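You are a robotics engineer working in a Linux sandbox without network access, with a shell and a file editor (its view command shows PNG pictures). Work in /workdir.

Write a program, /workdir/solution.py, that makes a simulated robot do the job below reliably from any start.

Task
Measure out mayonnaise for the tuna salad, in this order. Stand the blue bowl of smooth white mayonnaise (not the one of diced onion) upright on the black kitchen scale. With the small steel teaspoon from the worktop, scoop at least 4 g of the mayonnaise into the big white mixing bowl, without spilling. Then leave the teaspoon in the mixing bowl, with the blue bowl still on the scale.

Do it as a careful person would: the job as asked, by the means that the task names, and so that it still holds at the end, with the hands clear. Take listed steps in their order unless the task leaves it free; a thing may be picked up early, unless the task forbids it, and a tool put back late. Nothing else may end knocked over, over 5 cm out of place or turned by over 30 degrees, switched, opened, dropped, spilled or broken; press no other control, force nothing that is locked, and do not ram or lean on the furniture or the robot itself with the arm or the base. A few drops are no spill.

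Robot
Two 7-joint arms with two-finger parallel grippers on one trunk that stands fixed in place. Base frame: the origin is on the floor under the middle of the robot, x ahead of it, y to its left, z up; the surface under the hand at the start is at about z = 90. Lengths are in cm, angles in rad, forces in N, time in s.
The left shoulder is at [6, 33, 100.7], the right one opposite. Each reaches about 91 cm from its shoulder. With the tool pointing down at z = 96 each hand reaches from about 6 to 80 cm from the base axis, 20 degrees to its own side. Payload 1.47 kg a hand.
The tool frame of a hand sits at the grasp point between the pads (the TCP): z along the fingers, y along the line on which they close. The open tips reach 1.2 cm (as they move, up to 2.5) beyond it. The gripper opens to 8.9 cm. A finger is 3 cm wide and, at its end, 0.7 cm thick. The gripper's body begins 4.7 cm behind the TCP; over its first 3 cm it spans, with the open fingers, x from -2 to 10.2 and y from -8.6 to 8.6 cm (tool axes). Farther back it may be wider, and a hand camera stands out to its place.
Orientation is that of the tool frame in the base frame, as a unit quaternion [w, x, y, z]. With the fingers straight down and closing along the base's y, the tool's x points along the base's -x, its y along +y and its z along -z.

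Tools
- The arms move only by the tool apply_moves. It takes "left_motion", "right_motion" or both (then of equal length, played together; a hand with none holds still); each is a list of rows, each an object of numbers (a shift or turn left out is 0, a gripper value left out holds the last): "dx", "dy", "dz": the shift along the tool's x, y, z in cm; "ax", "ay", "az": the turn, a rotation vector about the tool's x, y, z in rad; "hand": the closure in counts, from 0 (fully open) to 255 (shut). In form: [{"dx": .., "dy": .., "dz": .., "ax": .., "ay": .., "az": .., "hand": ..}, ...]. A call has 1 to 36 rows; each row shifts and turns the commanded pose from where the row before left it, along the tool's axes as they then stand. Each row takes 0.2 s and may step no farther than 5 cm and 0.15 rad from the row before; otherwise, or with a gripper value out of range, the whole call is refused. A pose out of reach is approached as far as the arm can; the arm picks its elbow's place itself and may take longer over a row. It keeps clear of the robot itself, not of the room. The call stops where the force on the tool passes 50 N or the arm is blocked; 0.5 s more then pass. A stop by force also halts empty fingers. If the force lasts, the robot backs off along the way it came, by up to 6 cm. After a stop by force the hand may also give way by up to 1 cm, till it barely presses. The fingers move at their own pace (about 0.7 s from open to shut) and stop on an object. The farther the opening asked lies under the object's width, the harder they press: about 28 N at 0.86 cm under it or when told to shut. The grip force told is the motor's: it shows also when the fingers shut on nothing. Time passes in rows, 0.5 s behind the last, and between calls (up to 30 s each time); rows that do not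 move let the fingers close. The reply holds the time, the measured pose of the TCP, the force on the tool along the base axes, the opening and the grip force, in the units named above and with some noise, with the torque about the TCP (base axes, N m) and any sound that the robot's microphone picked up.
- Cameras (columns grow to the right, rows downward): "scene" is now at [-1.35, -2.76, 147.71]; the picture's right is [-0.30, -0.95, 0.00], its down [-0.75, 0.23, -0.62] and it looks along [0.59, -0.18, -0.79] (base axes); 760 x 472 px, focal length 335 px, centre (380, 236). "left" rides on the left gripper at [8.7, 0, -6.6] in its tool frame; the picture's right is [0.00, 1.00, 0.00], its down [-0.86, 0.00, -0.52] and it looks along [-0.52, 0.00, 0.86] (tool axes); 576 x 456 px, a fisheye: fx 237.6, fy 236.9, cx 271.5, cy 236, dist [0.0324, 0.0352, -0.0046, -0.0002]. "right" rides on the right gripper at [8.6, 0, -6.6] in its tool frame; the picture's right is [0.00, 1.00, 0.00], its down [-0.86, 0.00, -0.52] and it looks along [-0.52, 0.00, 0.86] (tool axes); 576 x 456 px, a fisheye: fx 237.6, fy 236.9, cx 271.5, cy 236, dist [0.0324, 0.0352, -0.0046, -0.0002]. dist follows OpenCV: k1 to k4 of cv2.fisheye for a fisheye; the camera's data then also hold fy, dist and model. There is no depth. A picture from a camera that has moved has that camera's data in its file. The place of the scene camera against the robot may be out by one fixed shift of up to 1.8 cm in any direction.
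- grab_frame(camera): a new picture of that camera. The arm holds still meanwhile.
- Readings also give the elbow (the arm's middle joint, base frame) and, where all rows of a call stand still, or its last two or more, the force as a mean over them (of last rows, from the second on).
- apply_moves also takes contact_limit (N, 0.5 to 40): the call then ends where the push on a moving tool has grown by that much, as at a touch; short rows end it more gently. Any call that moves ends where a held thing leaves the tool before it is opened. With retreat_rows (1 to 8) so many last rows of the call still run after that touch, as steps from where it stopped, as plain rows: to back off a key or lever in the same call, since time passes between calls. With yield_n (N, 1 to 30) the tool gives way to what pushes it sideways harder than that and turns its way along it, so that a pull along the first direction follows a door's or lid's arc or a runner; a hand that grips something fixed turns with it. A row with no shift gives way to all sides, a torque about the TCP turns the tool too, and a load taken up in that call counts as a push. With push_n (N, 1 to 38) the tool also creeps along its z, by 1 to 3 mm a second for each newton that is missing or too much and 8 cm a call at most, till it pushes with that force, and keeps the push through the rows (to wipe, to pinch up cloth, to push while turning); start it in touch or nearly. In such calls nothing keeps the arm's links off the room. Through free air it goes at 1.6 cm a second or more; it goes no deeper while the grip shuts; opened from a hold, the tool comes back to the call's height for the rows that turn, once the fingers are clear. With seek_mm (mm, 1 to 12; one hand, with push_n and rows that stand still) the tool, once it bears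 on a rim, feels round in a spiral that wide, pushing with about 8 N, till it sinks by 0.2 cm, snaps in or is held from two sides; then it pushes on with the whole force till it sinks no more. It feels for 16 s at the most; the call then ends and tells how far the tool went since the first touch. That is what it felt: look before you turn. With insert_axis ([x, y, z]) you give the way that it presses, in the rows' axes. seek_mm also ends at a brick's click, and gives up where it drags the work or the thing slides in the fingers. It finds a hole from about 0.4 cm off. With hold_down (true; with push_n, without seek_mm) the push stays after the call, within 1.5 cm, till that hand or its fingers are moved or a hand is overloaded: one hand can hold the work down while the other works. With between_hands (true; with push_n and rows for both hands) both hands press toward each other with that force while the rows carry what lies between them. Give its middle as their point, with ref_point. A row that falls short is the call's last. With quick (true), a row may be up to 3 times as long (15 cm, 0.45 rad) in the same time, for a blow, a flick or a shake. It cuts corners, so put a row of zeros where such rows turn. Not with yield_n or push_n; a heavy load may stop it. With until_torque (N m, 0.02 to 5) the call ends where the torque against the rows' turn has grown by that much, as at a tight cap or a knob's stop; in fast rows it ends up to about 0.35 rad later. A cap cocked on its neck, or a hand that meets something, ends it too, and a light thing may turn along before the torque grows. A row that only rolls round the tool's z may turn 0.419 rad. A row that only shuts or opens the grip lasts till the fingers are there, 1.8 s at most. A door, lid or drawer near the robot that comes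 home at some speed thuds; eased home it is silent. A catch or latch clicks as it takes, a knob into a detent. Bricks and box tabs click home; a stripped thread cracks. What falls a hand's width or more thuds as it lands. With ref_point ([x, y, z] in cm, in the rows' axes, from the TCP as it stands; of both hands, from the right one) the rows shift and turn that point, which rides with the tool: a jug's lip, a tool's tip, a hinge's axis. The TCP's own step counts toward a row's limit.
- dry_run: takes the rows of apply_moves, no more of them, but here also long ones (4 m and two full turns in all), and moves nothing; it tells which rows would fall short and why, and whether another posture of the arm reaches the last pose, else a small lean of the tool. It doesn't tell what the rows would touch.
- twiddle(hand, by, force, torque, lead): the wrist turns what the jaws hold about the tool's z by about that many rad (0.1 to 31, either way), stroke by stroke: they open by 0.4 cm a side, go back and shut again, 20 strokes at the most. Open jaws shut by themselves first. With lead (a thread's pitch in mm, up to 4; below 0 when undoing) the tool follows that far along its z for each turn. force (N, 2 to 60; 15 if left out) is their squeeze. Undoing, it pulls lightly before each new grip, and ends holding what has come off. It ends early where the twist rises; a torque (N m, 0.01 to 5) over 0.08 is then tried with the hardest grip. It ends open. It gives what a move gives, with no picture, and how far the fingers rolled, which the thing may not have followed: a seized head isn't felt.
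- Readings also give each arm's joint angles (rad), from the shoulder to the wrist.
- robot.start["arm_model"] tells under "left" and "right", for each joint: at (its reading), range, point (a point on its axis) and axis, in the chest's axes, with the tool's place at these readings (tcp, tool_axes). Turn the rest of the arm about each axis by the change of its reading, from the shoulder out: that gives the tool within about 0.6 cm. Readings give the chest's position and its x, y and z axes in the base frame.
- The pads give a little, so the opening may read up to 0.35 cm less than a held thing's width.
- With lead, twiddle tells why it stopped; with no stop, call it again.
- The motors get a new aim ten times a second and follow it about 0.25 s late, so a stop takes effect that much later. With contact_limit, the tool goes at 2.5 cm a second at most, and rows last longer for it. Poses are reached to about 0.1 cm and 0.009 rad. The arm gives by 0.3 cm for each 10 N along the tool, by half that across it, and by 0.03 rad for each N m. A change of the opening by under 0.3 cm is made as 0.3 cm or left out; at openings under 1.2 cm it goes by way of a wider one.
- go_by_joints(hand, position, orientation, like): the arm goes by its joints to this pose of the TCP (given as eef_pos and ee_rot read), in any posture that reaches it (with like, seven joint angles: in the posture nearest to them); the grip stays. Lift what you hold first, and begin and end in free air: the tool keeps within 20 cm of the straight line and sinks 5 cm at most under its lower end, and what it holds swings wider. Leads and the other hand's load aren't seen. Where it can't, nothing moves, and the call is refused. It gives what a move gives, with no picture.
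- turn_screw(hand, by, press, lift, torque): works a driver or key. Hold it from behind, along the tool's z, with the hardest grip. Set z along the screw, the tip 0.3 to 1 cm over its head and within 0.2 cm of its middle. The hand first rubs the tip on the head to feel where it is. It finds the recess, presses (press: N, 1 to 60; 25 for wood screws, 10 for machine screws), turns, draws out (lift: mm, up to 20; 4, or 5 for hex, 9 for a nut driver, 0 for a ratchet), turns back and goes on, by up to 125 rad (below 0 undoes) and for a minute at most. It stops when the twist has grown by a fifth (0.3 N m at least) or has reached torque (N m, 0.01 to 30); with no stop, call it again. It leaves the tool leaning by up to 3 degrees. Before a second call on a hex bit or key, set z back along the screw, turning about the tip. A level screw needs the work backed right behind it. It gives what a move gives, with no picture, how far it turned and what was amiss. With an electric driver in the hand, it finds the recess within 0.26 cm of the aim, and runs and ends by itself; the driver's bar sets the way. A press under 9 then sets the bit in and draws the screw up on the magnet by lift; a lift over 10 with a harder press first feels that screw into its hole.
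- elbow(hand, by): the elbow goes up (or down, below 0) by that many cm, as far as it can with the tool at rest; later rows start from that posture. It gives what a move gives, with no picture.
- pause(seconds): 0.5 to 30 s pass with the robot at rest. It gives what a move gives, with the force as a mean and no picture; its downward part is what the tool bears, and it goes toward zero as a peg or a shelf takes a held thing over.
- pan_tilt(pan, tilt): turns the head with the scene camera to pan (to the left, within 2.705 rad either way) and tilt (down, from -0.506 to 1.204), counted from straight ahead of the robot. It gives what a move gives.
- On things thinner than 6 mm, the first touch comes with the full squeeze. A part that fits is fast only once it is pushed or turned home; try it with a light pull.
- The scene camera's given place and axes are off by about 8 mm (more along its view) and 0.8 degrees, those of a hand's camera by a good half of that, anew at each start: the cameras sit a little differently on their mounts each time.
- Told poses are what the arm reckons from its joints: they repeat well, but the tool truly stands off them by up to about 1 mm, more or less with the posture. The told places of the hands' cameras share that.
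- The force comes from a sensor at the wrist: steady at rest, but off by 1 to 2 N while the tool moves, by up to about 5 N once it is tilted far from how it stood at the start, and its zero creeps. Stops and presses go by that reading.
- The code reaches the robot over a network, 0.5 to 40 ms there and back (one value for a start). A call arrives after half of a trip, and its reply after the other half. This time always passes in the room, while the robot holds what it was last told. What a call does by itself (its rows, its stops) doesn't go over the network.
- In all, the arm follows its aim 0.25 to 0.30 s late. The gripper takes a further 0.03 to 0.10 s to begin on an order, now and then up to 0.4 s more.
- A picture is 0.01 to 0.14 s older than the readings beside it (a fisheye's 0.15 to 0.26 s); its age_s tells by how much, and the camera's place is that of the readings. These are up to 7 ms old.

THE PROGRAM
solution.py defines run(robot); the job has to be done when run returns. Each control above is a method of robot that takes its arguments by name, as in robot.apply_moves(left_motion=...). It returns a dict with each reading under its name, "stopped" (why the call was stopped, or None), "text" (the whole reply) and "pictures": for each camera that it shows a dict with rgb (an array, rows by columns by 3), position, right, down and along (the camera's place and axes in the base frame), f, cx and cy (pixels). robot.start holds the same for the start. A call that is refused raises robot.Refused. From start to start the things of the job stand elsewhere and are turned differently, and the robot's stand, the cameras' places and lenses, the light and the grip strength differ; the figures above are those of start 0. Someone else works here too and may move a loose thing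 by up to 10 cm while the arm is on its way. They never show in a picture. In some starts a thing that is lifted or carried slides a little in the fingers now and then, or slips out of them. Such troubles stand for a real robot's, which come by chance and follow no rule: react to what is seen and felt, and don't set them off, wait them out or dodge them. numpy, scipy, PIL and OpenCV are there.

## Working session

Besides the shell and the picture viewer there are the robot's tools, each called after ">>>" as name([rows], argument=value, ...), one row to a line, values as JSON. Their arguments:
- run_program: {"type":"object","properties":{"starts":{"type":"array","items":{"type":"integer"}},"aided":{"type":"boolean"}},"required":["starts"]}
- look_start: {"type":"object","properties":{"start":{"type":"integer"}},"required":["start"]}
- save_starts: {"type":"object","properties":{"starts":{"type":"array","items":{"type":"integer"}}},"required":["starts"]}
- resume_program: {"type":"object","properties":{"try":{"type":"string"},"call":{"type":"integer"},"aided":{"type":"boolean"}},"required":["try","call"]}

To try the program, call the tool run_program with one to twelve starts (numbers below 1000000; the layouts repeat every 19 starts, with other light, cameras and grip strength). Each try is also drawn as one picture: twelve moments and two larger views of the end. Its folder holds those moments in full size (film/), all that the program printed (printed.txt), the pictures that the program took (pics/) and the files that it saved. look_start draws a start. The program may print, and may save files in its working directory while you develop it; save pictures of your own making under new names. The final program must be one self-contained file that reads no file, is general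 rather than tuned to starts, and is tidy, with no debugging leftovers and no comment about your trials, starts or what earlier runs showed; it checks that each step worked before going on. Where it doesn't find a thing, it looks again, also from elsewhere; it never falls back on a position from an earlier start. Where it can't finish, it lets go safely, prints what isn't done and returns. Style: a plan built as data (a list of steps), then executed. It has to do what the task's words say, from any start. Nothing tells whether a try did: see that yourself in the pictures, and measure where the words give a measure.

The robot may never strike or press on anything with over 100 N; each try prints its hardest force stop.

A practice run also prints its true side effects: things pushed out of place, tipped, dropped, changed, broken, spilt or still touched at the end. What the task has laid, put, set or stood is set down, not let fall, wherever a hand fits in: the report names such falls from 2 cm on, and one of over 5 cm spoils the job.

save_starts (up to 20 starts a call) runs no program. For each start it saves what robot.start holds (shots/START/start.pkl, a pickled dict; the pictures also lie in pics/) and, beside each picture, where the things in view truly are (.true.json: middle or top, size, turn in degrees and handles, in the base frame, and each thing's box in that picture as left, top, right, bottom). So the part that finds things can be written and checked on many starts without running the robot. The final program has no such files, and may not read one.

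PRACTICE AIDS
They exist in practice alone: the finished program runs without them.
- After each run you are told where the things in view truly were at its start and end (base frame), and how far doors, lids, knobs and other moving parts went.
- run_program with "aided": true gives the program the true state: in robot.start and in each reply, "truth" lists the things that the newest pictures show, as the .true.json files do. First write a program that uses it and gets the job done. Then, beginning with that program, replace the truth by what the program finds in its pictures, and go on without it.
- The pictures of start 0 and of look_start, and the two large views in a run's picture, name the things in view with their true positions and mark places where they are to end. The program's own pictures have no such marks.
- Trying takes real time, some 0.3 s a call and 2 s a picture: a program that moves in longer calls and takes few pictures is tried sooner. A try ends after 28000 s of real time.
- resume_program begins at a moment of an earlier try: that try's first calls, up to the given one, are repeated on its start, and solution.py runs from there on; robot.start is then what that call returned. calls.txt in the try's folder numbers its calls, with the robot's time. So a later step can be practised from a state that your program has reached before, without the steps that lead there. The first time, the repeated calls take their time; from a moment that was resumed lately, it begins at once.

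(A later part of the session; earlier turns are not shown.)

```bash
cd /workdir; mkdir -p tmp; python3 -c "
from PIL import Image
ids=[1,3,4,6,7,13,15,17]
W=Image.new('RGB',(760*2,472*4))
for k,i in enumerate(ids):
    W.paste(Image.open(f'shots/{i}/pics/000_scene.png'),((k%2)*760,(k//2)*472))
W.save('tmp/m.png')
im=Image.open('shots/0/pics/000_scene.png').crop((150,80,470,310)).resize((1280,920),Image.LANCZOS); im.save('tmp/z.png')
"
```

```text
(no output)
```

View /workdir/tmp/m.png

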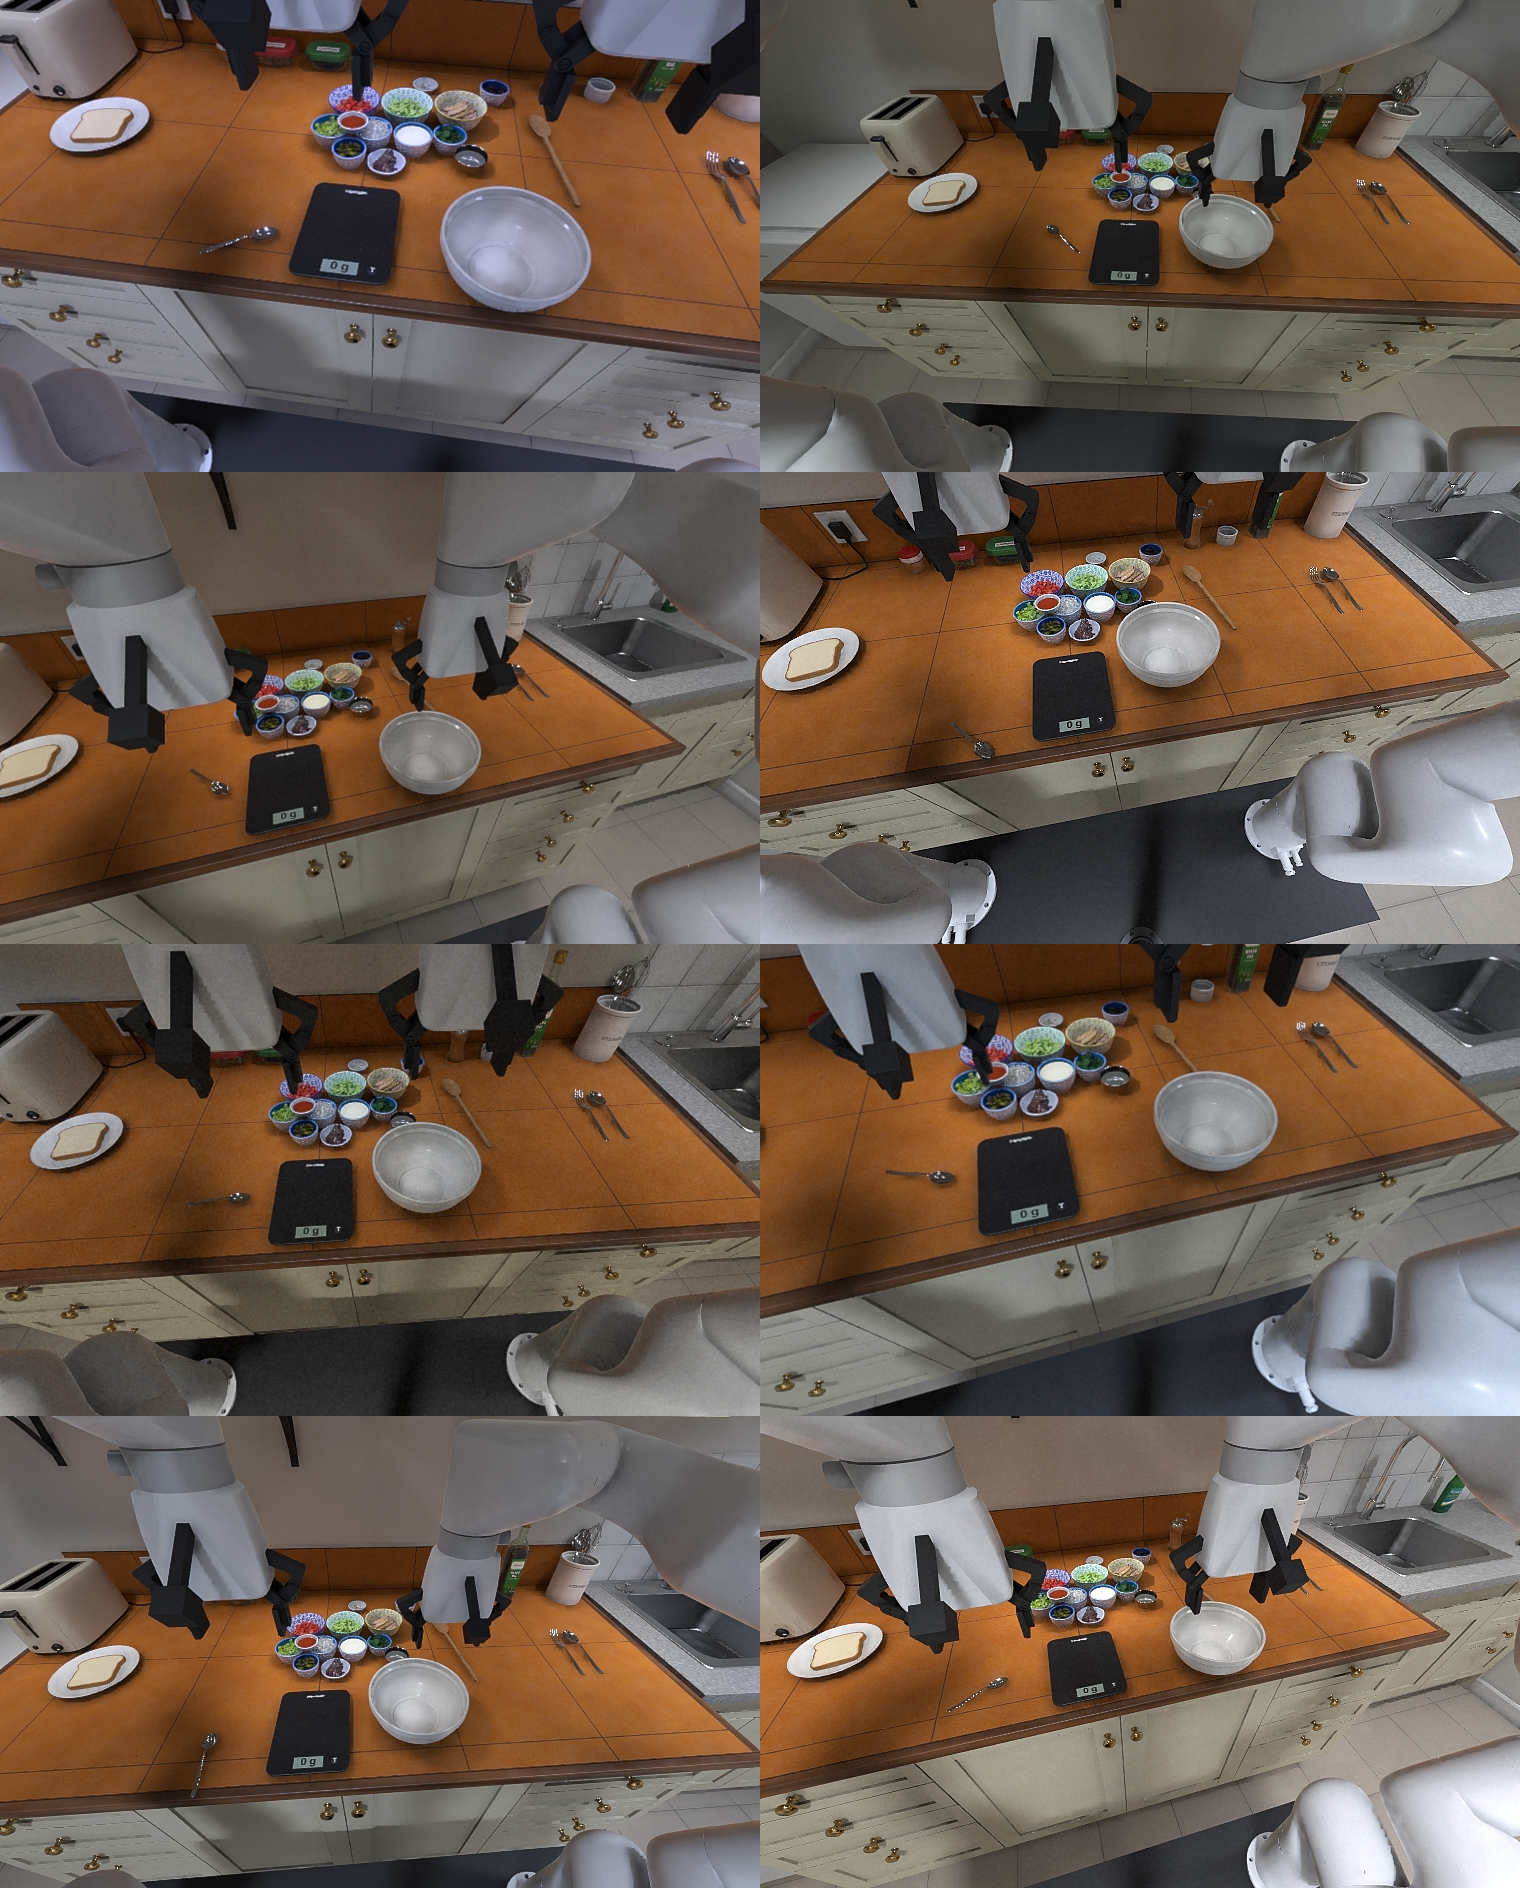

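View /workdir/tmp/z.png

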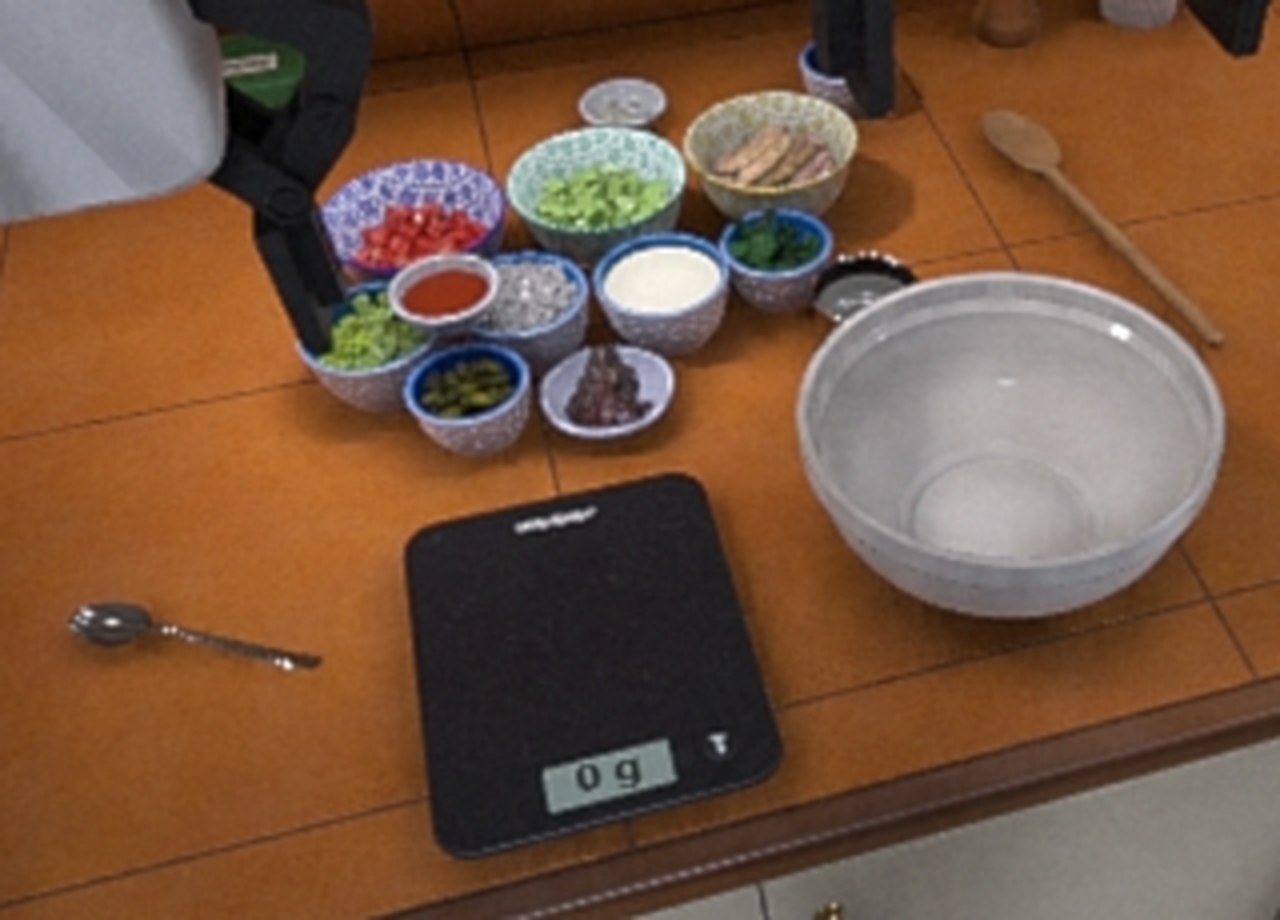

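```bash
cd /workdir; mkdir -p dev; cat > dev/lib.py <<'EOF'
import numpy as np, cv2, pickle
from scipy.spatial.transform import Rotation as Rot

def rot(axis, deg):
    a=np.array({'x':(1,0,0),'y':(0,1,0),'z':(0,0,1)}.get(axis) if isinstance(axis,str) else axis,float)
    return Rot.from_rotvec(a/np.linalg.norm(a)*np.radians(deg)).as_matrix()
DOWN=np.diag([-1.,1.,-1.])
def down(yaw=0,pitch=0):
    # pitch>0: fingers lean forward (away from camera side)
    return rot('z',yaw)@rot('y',-pitch)@DOWN
def q2R(q): return Rot.from_quat([q[1],q[2],q[3],q[0]]).as_matrix()
def R2q(R):
    q=Rot.from_matrix(R).as_quat(); return [float(q[3]),float(q[0]),float(q[1]),float(q[2])]
class Bot:
    def __init__(s,robot):
        s.r=robot; s.last=robot.start; s.n=0
    def pose(s,h): return np.array(s.last[h+'_eef_pos'],float), q2R(s.last[h+'_ee_rot'])
    def rows(s,h,targets,step=4.5,turn=0.14,hand=None):
        p,R=s.pose(h); out=[]
        for P,Q in targets:
            P=np.array(P,float)
            rv=Rot.from_matrix(R.T@Q).as_rotvec()
            n=int(max(1,np.ceil(np.linalg.norm(P-p)/step),np.ceil(np.linalg.norm(rv)/turn)))
            dR=Rot.from_rotvec(rv/n).as_matrix(); d=(P-p)/n
            for i in range(n):
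                l=R.T@d
                row=dict(zip(('dx','dy','dz','ax','ay','az'),map(float,[*l,*(rv/n)])))
                if hand is not None: row['hand']=hand
                out.append(row); R=R@dR
            p=P
        return out
    def play(s,h,rows,**k):
        for i in range(0,len(rows),36):
            s.last=s.r.apply_moves(**{h+'_motion':rows[i:i+36]},**k)
            if s.last['stopped']:
                print('STOP',s.last['stopped']); break
        return s.last
    def go(s,h,P,Q=None,step=4.5,turn=0.14,hand=None,**k):
        if Q is None: Q=s.pose(h)[1]
        s.play(h,s.rows(h,[(P,Q)],step,turn,hand),**k)
        p,R=s.pose(h)
        print('go',h,np.round(P,2),'err',np.round(p-P,2),np.round(np.degrees(Rot.from_matrix(R.T@Q).magnitude()),2),'F',s.last[h+'_force'],'w',s.last[h+'_gripper_width'],'t',s.last['time_s'])
    def path(s,h,T,step=4.5,turn=0.14,hand=None,**k):
        s.play(h,s.rows(h,T,step,turn,hand),**k)
        p,R=s.pose(h); P,Q=T[-1]
        print('path',h,np.round(P,2),'err',np.round(p-P,2),np.round(np.degrees(Rot.from_matrix(R.T@Q).magnitude()),2),'F',s.last[h+'_force'],'w',s.last[h+'_gripper_width'],'t',s.last['time_s'])
    def grip(s,h,v):
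        s.play(h,[{'hand':v}]); print('grip',v,s.last[h+'_gripper_width'],s.last[h+'_grip_force'],s.last[h+'_force'])
    def snap(s,c,name=None):
        r=s.r.grab_frame(camera=c); p=r['pictures'][c]
        s.n+=1
        pickle.dump({'pic':p,'read':{k:v for k,v in r.items() if k!='pictures'}},open(f'snap_{name or s.n}.pkl','wb'))
        return p
def truth(r,name):
    t=r['truth']; t=t['things'] if isinstance(t,dict) else t
    for o in t:
        if o['name']==name: return o
EOF
cat > dev/e1.py <<'EOF'
def run(robot):
    b=Bot(robot)
    print(robot.start['truth'])
    m=np.array(truth(robot.start,'mayonnaise bowl')['centre']); sp=truth(robot.start,'teaspoon')
    b.go('left',[40,30,115],down())
    print(b.last['text']); print(b.last.keys(), b.last['pictures'].keys())
    b.go('right',[m[0],m[1],112],down())
    b.snap('right','a'); b.snap('scene','as')
    b.go('right',[m[0]+4,m[1],104],down())
    b.snap('right','b')
    b.go('right',[m[0],m[1],100],down())
    b.snap('right','c'); b.snap('scene','cs')
    b.go('right',[45,-12,115],down(90))
    for v in (0,30,60,100,150,200,230,255):
        b.grip('right',v)
        if v in (0,150,255): b.snap('scene',f'g{v}'); b.snap('right',f'gr{v}')
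    c=np.array(sp['centre'])
    b.go('left',[c[0],c[1],100],down(sp['yaw']))
    b.snap('left','s1')
    b.go('left',[c[0],c[1],95],down(sp['yaw']))
    b.snap('left','s2')
    b.go('left',[c[0]+3,c[1]-2,95],down(sp['yaw']-90))
    b.snap('left','s3')
EOF
cat dev/lib.py dev/e1.py > solution.py
```

```text
(no output)
```

>>> run_program(starts=[0], aided=true)

```text
start 0: the program ran to its end; ended at 25 s after 30 calls; force stops 0; side effects: mixing bowl is still touched; picture: runs/002_start0/film.png
truly, at the start (base frame, cm): mayonnaise bowl middle [69.4, -8.5, 92.3], turned -90.0 degrees; kitchen scale pan top [45.8, 1.0, 91.8], turned -90.0 degrees; teaspoon middle [51.2, 20.6, 90.7], turned 62.0 degrees; mixing bowl middle [46.0, -23.0, 95.0], turned -90.0 degrees; kitchen scale tare button middle [35.4, -4.5, 91.9], slid to -0.0 (shut 0.0, open 0.2); kitchen scale middle [44.0, 1.0, 90.9], turned -90.0 degrees
truly, at the end (base frame, cm): mayonnaise bowl middle [69.4, -8.5, 92.3], turned -90.0 degrees; kitchen scale pan top [45.8, 1.0, 91.8], turned -90.0 degrees; teaspoon middle [61.1, 17.1, 90.7], turned 74.0 degrees; mixing bowl middle [46.1, -22.8, 95.0], turned -91.0 degrees; gherkin piece middle [62.9, 4.1, 92.9], turned -108.0 degrees; gherkin bowl middle [63.5, 4.3, 92.0], turned -90.0 degrees; celery bowl middle [69.6, 9.3, 92.3], turned -90.0 degrees; gherkin piece middle [62.7, 2.1, 92.9], turned -19.0 degrees; gherkin piece middle [64.5, 3.1, 92.6], turned -119.0 degrees; gherkin piece middle [65.4, 3.1, 93.2], turned -114.0 degrees; chilli sauce dish middle [69.2, 4.4, 95.7], turned -90.0 degrees; kitchen scale middle [44.0, 1.0, 90.9], turned -90.0 degrees; anchovy fillet middle [62.4, -2.4, 91.4], turned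 -90.0 degrees; anchovy fillet middle [63.4, -2.2, 91.1], turned -90.0 degrees; anchovy fillet middle [63.7, -1.7, 91.0], turned -86.0 degrees; anchovy fillet middle [61.5, -4.1, 91.2], turned -91.0 degrees
truly, parts that move: kitchen scale tare button slides from 0 (shut) to 2 (open) mm: -0 at the start, -0 to -0 on the way, -0 at the end
e': [35.4, -4.5, 91.9], 'handles': [[35.4, -4.5, 92.1]], 'moves': 'slides', 'axis': [0.0, 0.0, -1.0], 'now': -0.0, 'shut_open': [0.0, 0.2]}, {'name': 'kitchen scale', 'centre': [44.0, 1.0, 90.9], 'size': [17.0, 22.0, 1.8], 'yaw': -90.0, 'tilt': 0, 'foot_top_z': [90.0, 91.8]}]
go left [ 40  30 115] err [-0.05  0.06 -0.03] 0.23 F [0.1, -0.1, 0.0] w 8.88 t 1.8
time_s: 1.8
left_eef_pos: [39.95, 30.06, 114.97]
left_ee_rot: [-0.002, 0.0, 1.0, 0.0]
left_force: [0.1, -0.1, 0.0]
left_torque: [0.01, 0.0, 0.0]
left_gripper_width: 8.88
left_grip_force: 0.1
left_joint angles: [0.588, -0.456, -0.354, 1.916, -0.152, 1.658, -2.887]
left_elbow: [0.01, 39.2, 129.2]
right_eef_pos: [28.01, -15.53, 130.7]
right_ee_rot: [-0.001, 0.0, 1.0, 0.0]
right_force: [-0.2, 0.2, 0.1]
right_torque: [-0.02, -0.03, 0.0]
right_gripper_width: 8.88
right_grip_force: 0.1
right_joint angles: [0.843, -0.312, -0.108, 1.302, -0.038, 2.152, -2.421]
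right_elbow: [3.79, -36.4, 130.2]
left joints allow a turn about the tool's z of: [0.175, -6.283]
chest position: [-0.01, -0.01, 100.71]
chest axes: [[1.0, 0.0, 0.0], [0.0, 1.0, 0.0], [0.0, 0.0, 1.0]]
head pan, tilt: [-0.302, 0.906]
dict_keys(['stopped', 'text', 'time_s', 'left_eef_pos', 'left_ee_rot', 'left_force', 'left_torque', 'left_gripper_width', 'left_grip_force', 'left_joint angles', 'left_elbow', 'right_eef_pos', 'right_ee_rot', 'right_force', 'right_torque', 'right_gripper_width', 'right_grip_force', 'right_joint angles', 'right_elbow', "left joints allow a turn about the tool's z of", 'chest position', 'chest axes', 'head pan, tilt', 'truth', 'pictures']) dict_keys([])
go right [ 69.4  -8.5 112. ] err [-9.5  -1.67  4.13] 0.11 F [0.0, 0.0, 0.0] w 8.88 t 4.6
go right [ 73.4  -8.5 104. ] err [-12.75  -1.6   11.24] 0.11 F [0.1, 0.1, 0.2] w 8.88 t 5.5
go right [ 69.4  -8.5 100. ] err [ 0.01 -0.05 -0.14] 0.16 F [0.1, 0.1, -0.1] w 8.88 t 7.1
go right [ 45 -12 115] err [ 6.72  0.94 -3.66] 24.77 F [0.0, 0.7, 0.0] w 8.88 t 9.6
grip 0 8.88 0.1 [0.1, 0.0, -0.1]
grip 30 7.89 0.0 [-0.2, -0.1, 0.0]
grip 60 6.8 0.1 [0.0, -0.1, -0.1]
grip 100 5.41 0.0 [0.0, 0.1, 0.0]
grip 150 3.7 0.0 [-0.2, 0.2, -0.1]
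grip 200 1.88 0.1 [-0.1, 0.1, -0.1]
grip 230 0.79 0.1 [-0.2, 0.1, 0.0]
grip 255 0.0 22.3 [0.1, 0.1, 0.0]
go left [ 51.2  20.6 100. ] err [ 0.   -0.09  0.01] 0.32 F [0.3, 0.4, 0.3] w 8.88 t 20.1
go left [51.2 20.6 95. ] err [ 0.03  0.01 -0.01] 0.3 F [0.1, -0.1, 0.1] w 8.88 t 21.1
go left [54.2 18.6 95. ] err [ 0.03 -0.01  0.07] 0.28 F [0.0, 0.1, -0.2] w 8.88 t 24.6
```

View /workdir/runs/002_start0/film.png

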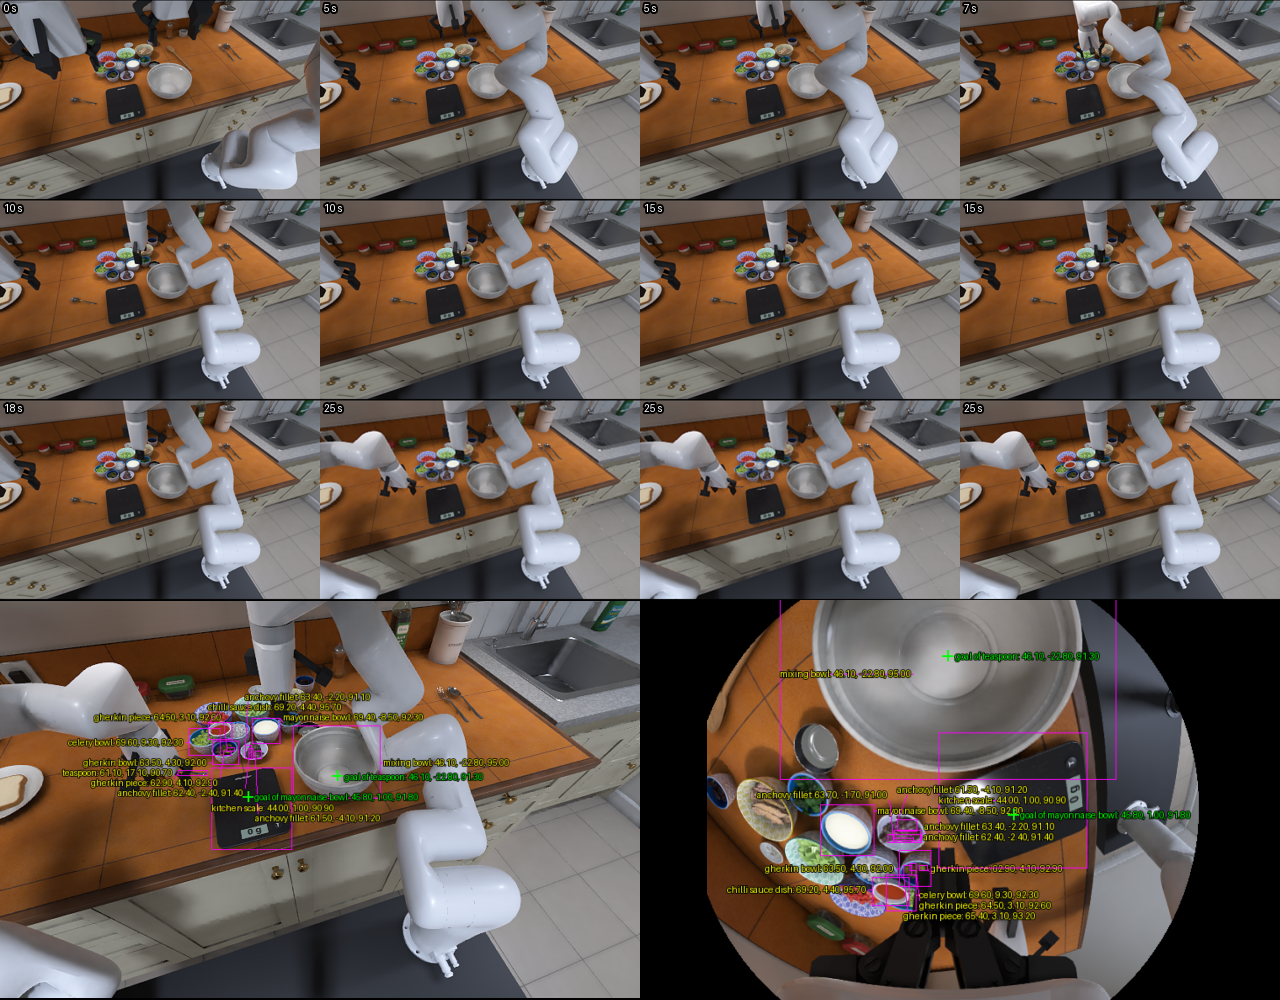

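```bash
cd /workdir; ls runs runs/002_start0 runs/002_start0/*/; cat runs/002_start0/calls.txt | cut -c1-250; python3 -c "
import pickle
for n in ['a','b','c','g0']:
    d=pickle.load(open(f'runs/002_start0/snap_{n}.pkl','rb'))['read']
    print(n,{k:v for k,v in d.items() if 'right' in k})
"
```

```text
runs:
002_start0

runs/002_start0:
calls.txt
film
film.png
pics
printed.txt
snap_a.pkl
snap_as.pkl
snap_b.pkl
snap_c.pkl
snap_cs.pkl
snap_g0.pkl
snap_g150.pkl
snap_g255.pkl
snap_gr0.pkl
snap_gr150.pkl
snap_gr255.pkl
snap_s1.pkl
snap_s2.pkl
snap_s3.pkl
solution.py

runs/002_start0/film/:
00_0s.png
01_5s.png
02_5s.png
03_7s.png
04_10s.png
05_10s.png
06_15s.png
07_15s.png
08_18s.png
09_25s.png
10_25s.png
11_25s.png

runs/002_start0/pics/:
000_left.json
000_left.png
000_right.json
000_right.png
000_scene.json
000_scene.png
003_right.json
003_right.png
004_scene.json
004_scene.png
006_right.json
006_right.png
008_right.json
008_right.png
009_scene.json
009_scene.png
012_scene.json
012_scene.png
013_right.json
013_right.png
018_scene.json
018_scene.png
019_right.json
019_right.png
023_scene.json
023_scene.png
024_right.json
024_right.png
026_left.json
026_left.png
028_left.json
028_left.png
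031_left.json
031_left.png
1 1.8 s apply_moves
2 4.6 s apply_moves
3 4.6 s grab_frame
4 4.7 s grab_frame
5 5.5 s apply_moves
6 5.5 s grab_frame
7 7.1 s apply_moves
8 7.1 s grab_frame
9 7.2 s grab_frame
10 9.6 s apply_moves
11 10.4 s apply_moves
12 10.5 s grab_frame
13 10.5 s grab_frame
14 11.5 s apply_moves
15 12.5 s apply_moves
16 13.5 s apply_moves
17 14.5 s apply_moves
18 14.5 s grab_frame
19 14.6 s grab_frame
20 15.6 s apply_moves
21 16.6 s apply_moves
22 17.6 s apply_moves
23 17.6 s grab_frame
24 17.6 s grab_frame
25 20.1 s apply_moves
26 20.1 s grab_frame
27 21.1 s apply_moves
28 21.1 s grab_frame
29 24.6 s apply_moves
30 24.6 s grab_frame
a {}
b {}
c {}
g0 {}
```

```bash
cd /workdir; python3 -c "
import pickle
d=pickle.load(open('runs/002_start0/snap_a.pkl','rb'))['read']
print({k:v for k,v in d.items() if k!='truth'})
from PIL import Image
fs=['003_right','008_right','019_right','024_right','026_left','031_left']
W=Image.new('RGB',(576*3,456*2))
for k,f in enumerate(fs): W.paste(Image.open(f'runs/002_start0/pics/{f}.png'),((k%3)*576,(k//3)*456))
W.save('tmp/m.png')
seen={}
for n in ['a','b','c','cs','gr0','s1','s3']:
    for o in pickle.load(open(f'runs/002_start0/snap_{n}.pkl','rb'))['read'].get('truth',[]):
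        if 'piece' in o['name'] or 'fillet' in o['name']: continue
        if o['name']=='teaspoon': print(n,o)
        seen[o['name']]=o
for o in seen.values(): print(o)
"
```

```text
{'stopped': None, 'text': 'taken', 'taken': ''}
a {'name': 'teaspoon', 'centre': [51.2, 20.6, 90.7], 'size': [14.0, 2.9, 1.4], 'yaw': 62.0, 'tilt': 0, 'foot_top_z': [90.0, 91.4], 'handles': [[50.3, 18.9, 90.7]]}
b {'name': 'teaspoon', 'centre': [51.2, 20.6, 90.7], 'size': [14.0, 2.9, 1.4], 'yaw': 62.0, 'tilt': 0, 'foot_top_z': [90.0, 91.4], 'handles': [[50.3, 18.9, 90.7]]}
c {'name': 'teaspoon', 'centre': [51.2, 20.6, 90.7], 'size': [14.0, 2.9, 1.4], 'yaw': 62.0, 'tilt': 0, 'foot_top_z': [90.0, 91.4], 'handles': [[50.3, 18.9, 90.7]]}
cs {'name': 'teaspoon', 'centre': [51.2, 20.6, 90.7], 'size': [14.0, 2.9, 1.4], 'yaw': 62.0, 'tilt': 0, 'foot_top_z': [90.0, 91.4], 'handles': [[50.3, 18.9, 90.7]]}
gr0 {'name': 'teaspoon', 'centre': [51.2, 20.6, 90.7], 'size': [14.0, 2.9, 1.4], 'yaw': 62.0, 'tilt': 0, 'foot_top_z': [90.0, 91.4], 'handles': [[50.3, 18.9, 90.7]]}
s1 {'name': 'teaspoon', 'centre': [51.2, 20.6, 90.7], 'size': [14.0, 2.9, 1.4], 'yaw': 62.0, 'tilt': 0, 'foot_top_z': [90.0, 91.4], 'handles': [[50.3, 18.9, 90.7]]}
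s3 {'name': 'teaspoon', 'centre': [61.1, 17.1, 90.7], 'size': [14.0, 2.9, 1.4], 'yaw': 74.0, 'tilt': 18, 'foot_top_z': [89.6, 91.9], 'handles': [[60.6, 15.2, 90.7]]}
{'name': 'mayonnaise bowl', 'centre': [69.4, -8.5, 92.3], 'size': [8.3, 8.3, 4.7], 'yaw': -90.0, 'tilt': 0, 'foot_top_z': [90.0, 94.7]}
{'name': 'kitchen scale pan', 'top': [45.8, 1.0, 91.8], 'size': [14.6, 14.0], 'yaw': -90.0}
{'name': 'teaspoon', 'centre': [61.1, 17.1, 90.7], 'size': [14.0, 2.9, 1.4], 'yaw': 74.0, 'tilt': 18, 'foot_top_z': [89.6, 91.9], 'handles': [[60.6, 15.2, 90.7]]}
{'name': 'mixing bowl', 'centre': [46.1, -22.8, 95.0], 'size': [22.0, 21.7, 10.0], 'yaw': -91.0, 'tilt': 0, 'foot_top_z': [90.0, 100.1]}
{'name': 'anchovy dish', 'centre': [62.9, -3.5, 91.1], 'size': [8.1, 8.1, 2.2], 'yaw': -90.0, 'tilt': 0, 'foot_top_z': [90.0, 92.1]}
{'name': 'chilli sauce dish', 'centre': [69.2, 4.4, 95.7], 'size': [6.5, 6.5, 2.1], 'yaw': -90.0, 'tilt': 0, 'foot_top_z': [94.7, 96.8]}
{'name': 'mint bowl', 'centre': [71.3, -16.3, 92.0], 'size': [7.2, 7.2, 4.1], 'yaw': -90.0, 'tilt': 0, 'foot_top_z': [90.0, 94.1]}
{'name': 'onion bowl', 'centre': [70.1, 0.3, 92.3], 'size': [8.2, 8.2, 4.7], 'yaw': -90.0, 'tilt': 0, 'foot_top_z': [90.0, 94.7]}
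{'name': 'cucumber bowl', 'centre': [79.1, -6.2, 93.0], 'size': [12.0, 12.0, 5.9], 'yaw': -90.0, 'tilt': 0, 'foot_top_z': [90.0, 95.9]}
{'name': 'kitchen scale', 'centre': [44.0, 1.0, 90.9], 'size': [17.0, 22.0, 1.8], 'yaw': -90.0, 'tilt': 0, 'foot_top_z': [90.0, 91.8]}
{'name': 'kitchen scale tare button', 'centre': [35.4, -4.5, 91.9], 'handles': [[35.4, -4.5, 92.1]], 'moves': 'slides', 'axis': [0.0, 0.0, -1.0], 'now': -0.0, 'shut_open': [0.0, 0.2]}
{'name': 'steel cup', 'centre': [65.9, -20.9, 91.6], 'size': [7.0, 7.0, 3.2], 'yaw': -90.0, 'tilt': 0, 'foot_top_z': [90.0, 93.2]}
{'name': 'gherkin bowl', 'centre': [63.5, 4.3, 92.0], 'size': [7.1, 7.1, 4.1], 'yaw': -90.0, 'tilt': 0, 'foot_top_z': [90.0, 94.1]}
{'name': 'celery bowl', 'centre': [69.6, 9.3, 92.3], 'size': [8.5, 8.5, 4.7], 'yaw': -90.0, 'tilt': 0, 'foot_top_z': [90.0, 94.7]}
```

View /workdir/tmp/m.png

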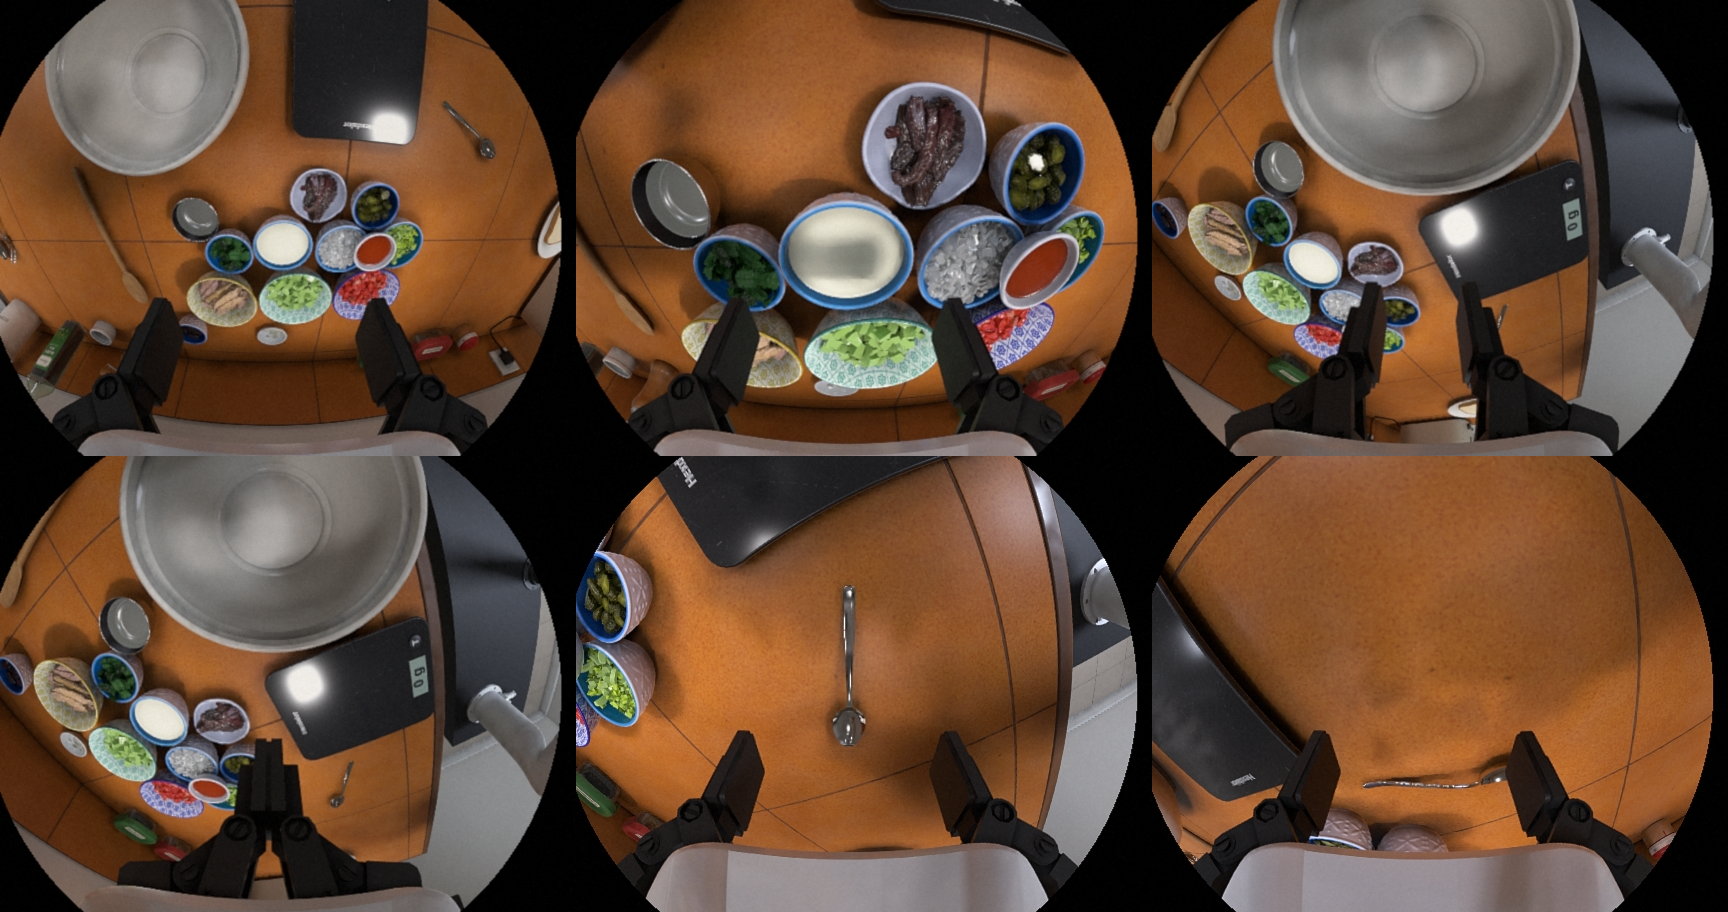

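```bash
cd /workdir
cat >> dev/lib.py <<'EOF'

def aim(heading, lean=0.0):
    return rot('z',heading)@rot('y',-lean)@np.diag([1.,-1.,-1.])
class Kin:
    def __init__(s,start,h):
        m=start['arm_model'][h]; C=np.array(start['chest axes']).T; o=np.array(start['chest position'])
        s.at=np.array(m['at']); s.lim=np.array(m['range']); s.pt=np.array(m['point'])@C.T+o; s.ax=np.array(m['axis'])@C.T
        s.ax/=np.linalg.norm(s.ax,axis=1)[:,None]
        s.tcp=C@np.array(m['tcp'])+o; s.R=C@np.array(m['tool_axes']).T
    def fk(s,q):
        R=np.eye(3); t=np.zeros(3); P=[];A=[]
        Ms=Rot.from_rotvec(s.ax*(q-s.at)[:,None]).as_matrix()
        for i in range(7):
            P.append(R@s.pt[i]+t); A.append(R@s.ax[i])
            t=t+R@(s.pt[i]-Ms[i]@s.pt[i]); R=R@Ms[i]
        return R@s.tcp+t,R@s.R,np.array(P),np.array(A)
    def ik(s,p,R,q=None):
        q=np.array([0.4,0.2,0,1.8,0,1.3,0.]) if q is None else np.array(q,float)
        for it in range(80):
            c,Q,P,A=s.fk(q)
            e=np.r_[(p-c)/30,Rot.from_matrix(R@Q.T).as_rotvec()]
            if np.linalg.norm(e)<1e-4: break
            J=np.vstack([np.cross(A,c-P).T/30,A.T]); J[:,2]=0
            dq=J.T@np.linalg.solve(J@J.T+1e-3*np.eye(6),e)
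            q=q+dq*min(1,0.4/np.abs(dq).max()); q[6]=(q[6]+np.pi)%(2*np.pi)-np.pi
            q[:6]=np.clip(q[:6],s.lim[:6,0],s.lim[:6,1])
        return q,np.linalg.norm(e)
def jgo(b,K,h,p,R):
    q,e=K.ik(np.array(p,float),R)
    b.last=b.r.go_by_joints(hand=h,position=[float(v) for v in p],orientation=R2q(R),like=[float(v) for v in q])
    print('jgo',np.round(q,2),round(e,4),'->',b.last[h+'_joint angles'],b.last[h+'_elbow'],b.last['stopped'],np.round(b.pose(h)[0]-p,2),b.last['time_s'])
EOF
cat > dev/t1.py <<'EOF'
exec(open('dev/lib.py').read())
s=pickle.load(open('shots/0/start.pkl','rb'))
K=Kin(s,'right')
for m in [(64.4,1.5),(69.4,-8.5),(74.4,-3.5),(79.4,-13.5),(74.4,1.5),(79.4,-3.5)]:
    for lean in (0,15,25,30,35,45):
        R=aim(54,lean)
        q,e=K.ik(np.array([*m,95]),R); q2,e2=K.ik(np.array([*m,99]),R)
        P=K.fk(q)[2]
        print(m,lean,np.round(q,2),round(e,3),round(e2,3),np.round(P[3],0),np.round(P[4],0),round(np.linalg.norm(P[4]-P[0]),1))
EOF
python3 dev/t1.py
```

```text
(64.4, 1.5) 0 [ 0.53  0.84  0.    0.86 -0.    1.44 -0.41] 0.0 0.0 [ 28. -20. 116.] [ 58.  -2. 120.] 63.2
(64.4, 1.5) 15 [ 0.5   0.56  0.    1.39  0.14  0.95 -0.51] 0.0 0.0 [ 24. -23. 123.] [ 54.  -7. 117.] 57.1
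(64.4, 1.5) 25 [ 0.49  0.46  0.    1.62  0.29  0.69 -0.64] 0.0 0.0 [ 22. -25. 125.] [ 51.  -9. 115.] 53.4
(64.4, 1.5) 30 [ 0.49  0.43  0.    1.7   0.41  0.57 -0.75] 0.0 0.0 [ 21. -25. 125.] [ 50.  -9. 114.] 51.7
(64.4, 1.5) 35 [ 0.5   0.41  0.    1.77  0.58  0.47 -0.9 ] 0.0 0.0 [ 20. -25. 126.] [ 49. -10. 112.] 50.4
(64.4, 1.5) 45 [ 0.52  0.38  0.    1.84  1.05  0.34 -1.33] 0.0 0.0 [ 20. -25. 126.] [ 47.  -9. 111.] 48.9
(69.4, -8.5) 0 [ 0.37  0.85  0.    0.84 -0.    1.45 -0.57] 0.0 0.0 [ 30. -24. 116.] [ 62. -11. 120.] 63.3
(69.4, -8.5) 15 [ 0.33  0.58  0.    1.35  0.18  1.   -0.7 ] 0.0 0.0 [ 25. -26. 122.] [ 58. -15. 117.] 57.8
(69.4, -8.5) 25 [ 0.31  0.49  0.    1.56  0.37  0.77 -0.86] 0.0 0.0 [ 24. -27. 124.] [ 56. -17. 115.] 54.4
(69.4, -8.5) 30 [ 0.3   0.46  0.    1.64  0.5   0.68 -0.97] 0.0 0.0 [ 23. -28. 125.] [ 55. -18. 114.] 53.0
(69.4, -8.5) 35 [ 0.3   0.44  0.    1.7   0.66  0.6  -1.12] 0.0 0.0 [ 22. -28. 125.] [ 54. -18. 113.] 51.8
(69.4, -8.5) 45 [ 0.3   0.41  0.    1.78  1.04  0.51 -1.47] 0.0 0.0 [ 22. -28. 125.] [ 53. -19. 112.] 50.2
(74.4, -3.5) 0 [ 0.41  1.23  0.    0.2   0.    1.7  -0.54] 0.154 0.191 [ 33. -21. 106.] [ 63.  -8. 118.] 64.6
(74.4, -3.5) 15 [ 0.37  0.94  0.    0.76  0.15  1.23 -0.61] 0.0 0.003 [ 31. -23. 114.] [ 64. -11. 117.] 63.9
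(74.4, -3.5) 25 [ 0.35  0.75  0.    1.15  0.31  0.9  -0.74] 0.0 0.0 [ 28. -25. 119.] [ 61. -13. 115.] 60.4
(74.4, -3.5) 30 [ 0.34  0.69  0.    1.27  0.42  0.77 -0.84] 0.0 0.0 [ 27. -25. 120.] [ 60. -14. 114.] 58.8
(74.4, -3.5) 35 [ 0.34  0.66  0.    1.37  0.55  0.67 -0.96] 0.0 0.0 [ 27. -26. 121.] [ 59. -14. 113.] 57.5
(74.4, -3.5) 45 [ 0.34  0.61  0.    1.49  0.91  0.53 -1.28] 0.0 0.0 [ 26. -26. 122.] [ 57. -15. 111.] 55.5
(79.4, -13.5) 0 [ 0.26  1.23  0.    0.2   0.    1.69 -0.68] 0.197 0.234 [ 34. -25. 106.] [ 66. -17. 118.] 64.6
(79.4, -13.5) 15 [ 0.21  1.18  0.    0.33  0.17  1.44 -0.74] 0.04 0.075 [ 34. -27. 107.] [ 67. -20. 117.] 64.8
(79.4, -13.5) 25 [ 0.18  0.88  0.    0.92  0.34  1.05 -0.89] 0.0 0.0 [ 31. -28. 115.] [ 66. -22. 115.] 62.7
(79.4, -13.5) 30 [ 0.17  0.81  0.    1.07  0.45  0.92 -0.98] 0.0 0.0 [ 30. -29. 117.] [ 65. -23. 114.] 61.3
(79.4, -13.5) 35 [ 0.17  0.76  0.    1.18  0.58  0.83 -1.09] 0.0 0.0 [ 30. -29. 118.] [ 64. -23. 113.] 60.1
(79.4, -13.5) 45 [ 0.16  0.71  0.    1.32  0.88  0.71 -1.36] 0.0 0.0 [ 29. -29. 120.] [ 62. -24. 111.] 58.2
(74.4, 1.5) 0 [ 0.47  1.23  0.    0.2   0.    1.69 -0.48] 0.217 0.253 [ 32. -20. 105.] [ 62.  -5. 118.] 64.6
(74.4, 1.5) 15 [ 0.43  1.19  0.    0.31  0.13  1.41 -0.52] 0.033 0.07 [ 32. -21. 107.] [ 63.  -7. 117.] 64.8
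(74.4, 1.5) 25 [ 0.41  0.84  0.    0.99  0.27  0.94 -0.65] 0.0 0.0 [ 29. -23. 116.] [ 61.  -9. 115.] 62.1
(74.4, 1.5) 30 [ 0.41  0.77  0.    1.15  0.36  0.79 -0.73] 0.0 0.0 [ 28. -23. 118.] [ 60.  -9. 114.] 60.5
(74.4, 1.5) 35 [ 0.41  0.73  0.    1.26  0.49  0.67 -0.84] 0.0 0.0 [ 27. -24. 119.] [ 59. -10. 112.] 59.0
(74.4, 1.5) 45 [ 0.42  0.68  0.    1.41  0.84  0.5  -1.16] 0.0 0.0 [ 26. -24. 120.] [ 57. -10. 110.] 56.9
(79.4, -3.5) 0 [ 0.38  1.24  0.    0.2   0.    1.67 -0.56] 0.292 0.326 [ 33. -22. 105.] [ 64. -10. 117.] 64.6
(79.4, -3.5) 15 [ 0.34  1.26  0.    0.2   0.14  1.46 -0.6 ] 0.12 0.153 [ 34. -23. 105.] [ 65. -12. 116.] 64.6
(79.4, -3.5) 25 [ 0.31  1.18  0.    0.4   0.27  1.22 -0.68] 0.001 0.049 [ 34. -24. 107.] [ 66. -13. 115.] 64.9
(79.4, -3.5) 30 [ 0.31  0.95  0.    0.83  0.37  0.95 -0.79] 0.0 0.0 [ 32. -25. 113.] [ 65. -14. 114.] 63.4
(79.4, -3.5) 35 [ 0.31  0.88  0.    1.    0.49  0.81 -0.89] 0.0 0.0 [ 31. -25. 115.] [ 64. -15. 112.] 62.0
(79.4, -3.5) 45 [ 0.31  0.8   0.    1.2   0.8   0.63 -1.17] 0.0 0.0 [ 29. -26. 117.] [ 62. -15. 110.] 59.8
```

```bash
cd /workdir; cat > dev/e2.py <<'EOF'
def run(robot):
    b=Bot(robot); KR=Kin(robot.start,'right'); KL=Kin(robot.start,'left')
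    m=np.array(truth(robot.start,'mayonnaise bowl')['centre']); sp=truth(robot.start,'teaspoon')
    pan=np.array(truth(robot.start,'kitchen scale pan')['top'])
    jgo(b,KL,'left',[40,25,110],aim(-60,30))
    jgo(b,KR,'right',[50,-5,108],aim(90,0))
    b.go('left',[50,10,103],aim(-90,90))
    b.snap('left','side1')
    b.go('right',[50,-5,108],aim(0,0))
    b.snap('left','side2')
    b.go('left',[40,28,110],aim(-60,30))
    R=aim(54,30); z=R[:,2]
    g=np.array([m[0],m[1],94.7])+z*0.3
    b.go('right',g-z*6,R); b.snap('right','h6')
    print(b.last['right_joint angles'],b.last['right_elbow'])
    b.go('right',g-z*3.5,R); b.snap('right','h3')
    b.go('right',g,R,step=0.4,contact_limit=3); b.snap('right','h0')
    b.grip('right',60)
    b.snap('right','hg')
    b.go('right',g+[-1,-0.8,0.4],R,step=0.3)
    b.go('right',g+[-3,-1.5,3.2],R,step=0.6)
    b.last=robot.pause(seconds=0.5); print(b.last['right_force'],b.last['right_torque'])
    b.snap('right','hl'); b.snap('scene','hls')
    t=g+np.r_[pan[:2]-m[:2],1.8]
    b.go('right',t+[0,0,1.4],R,step=1.5)
    b.go('right',t+[0,0,-0.6],R,step=0.15,contact_limit=2)
    b.snap('right','hp')
    b.grip('right',0)
    b.go('right',b.pose('right')[0]-z*6,R,step=1)
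    b.snap('right','ho')
    b.go('right',[35,-35,120],aim(10,20))
    b.snap('scene','end')
EOF
cat dev/lib.py dev/e2.py > solution.py
cat > dev/mont.py <<'EOF'
import sys,glob
from PIL import Image,ImageDraw
# usage: mont.py cols scale files...
cols=int(sys.argv[1]); sc=float(sys.argv[2]); fs=sys.argv[3:]
crop=None
if fs[0][0]=='[': crop=eval(fs[0]); fs=fs[1:]
ims=[Image.open(f).convert('RGB') for f in fs]
if crop: ims=[i.crop(crop) for i in ims]
w=int(min(i.width for i in ims)*sc); h=int(min(i.height for i in ims)*sc)
W=Image.new('RGB',(w*cols,h*((len(ims)+cols-1)//cols)))
for k,i in enumerate(ims):
    i=i.resize((int(i.width*sc),int(i.height*sc)),Image.LANCZOS); x=(i.width-w)//2; i=i.crop((x,0,x+w,h))
    ImageDraw.Draw(i).text((2,2),fs[k].replace('runs/','').replace('pics/',''),fill=(255,255,0))
    W.paste(i,((k%cols)*w,(k//cols)*h))
W.save('tmp/m.png')
EOF
```

```text
(no output)
```

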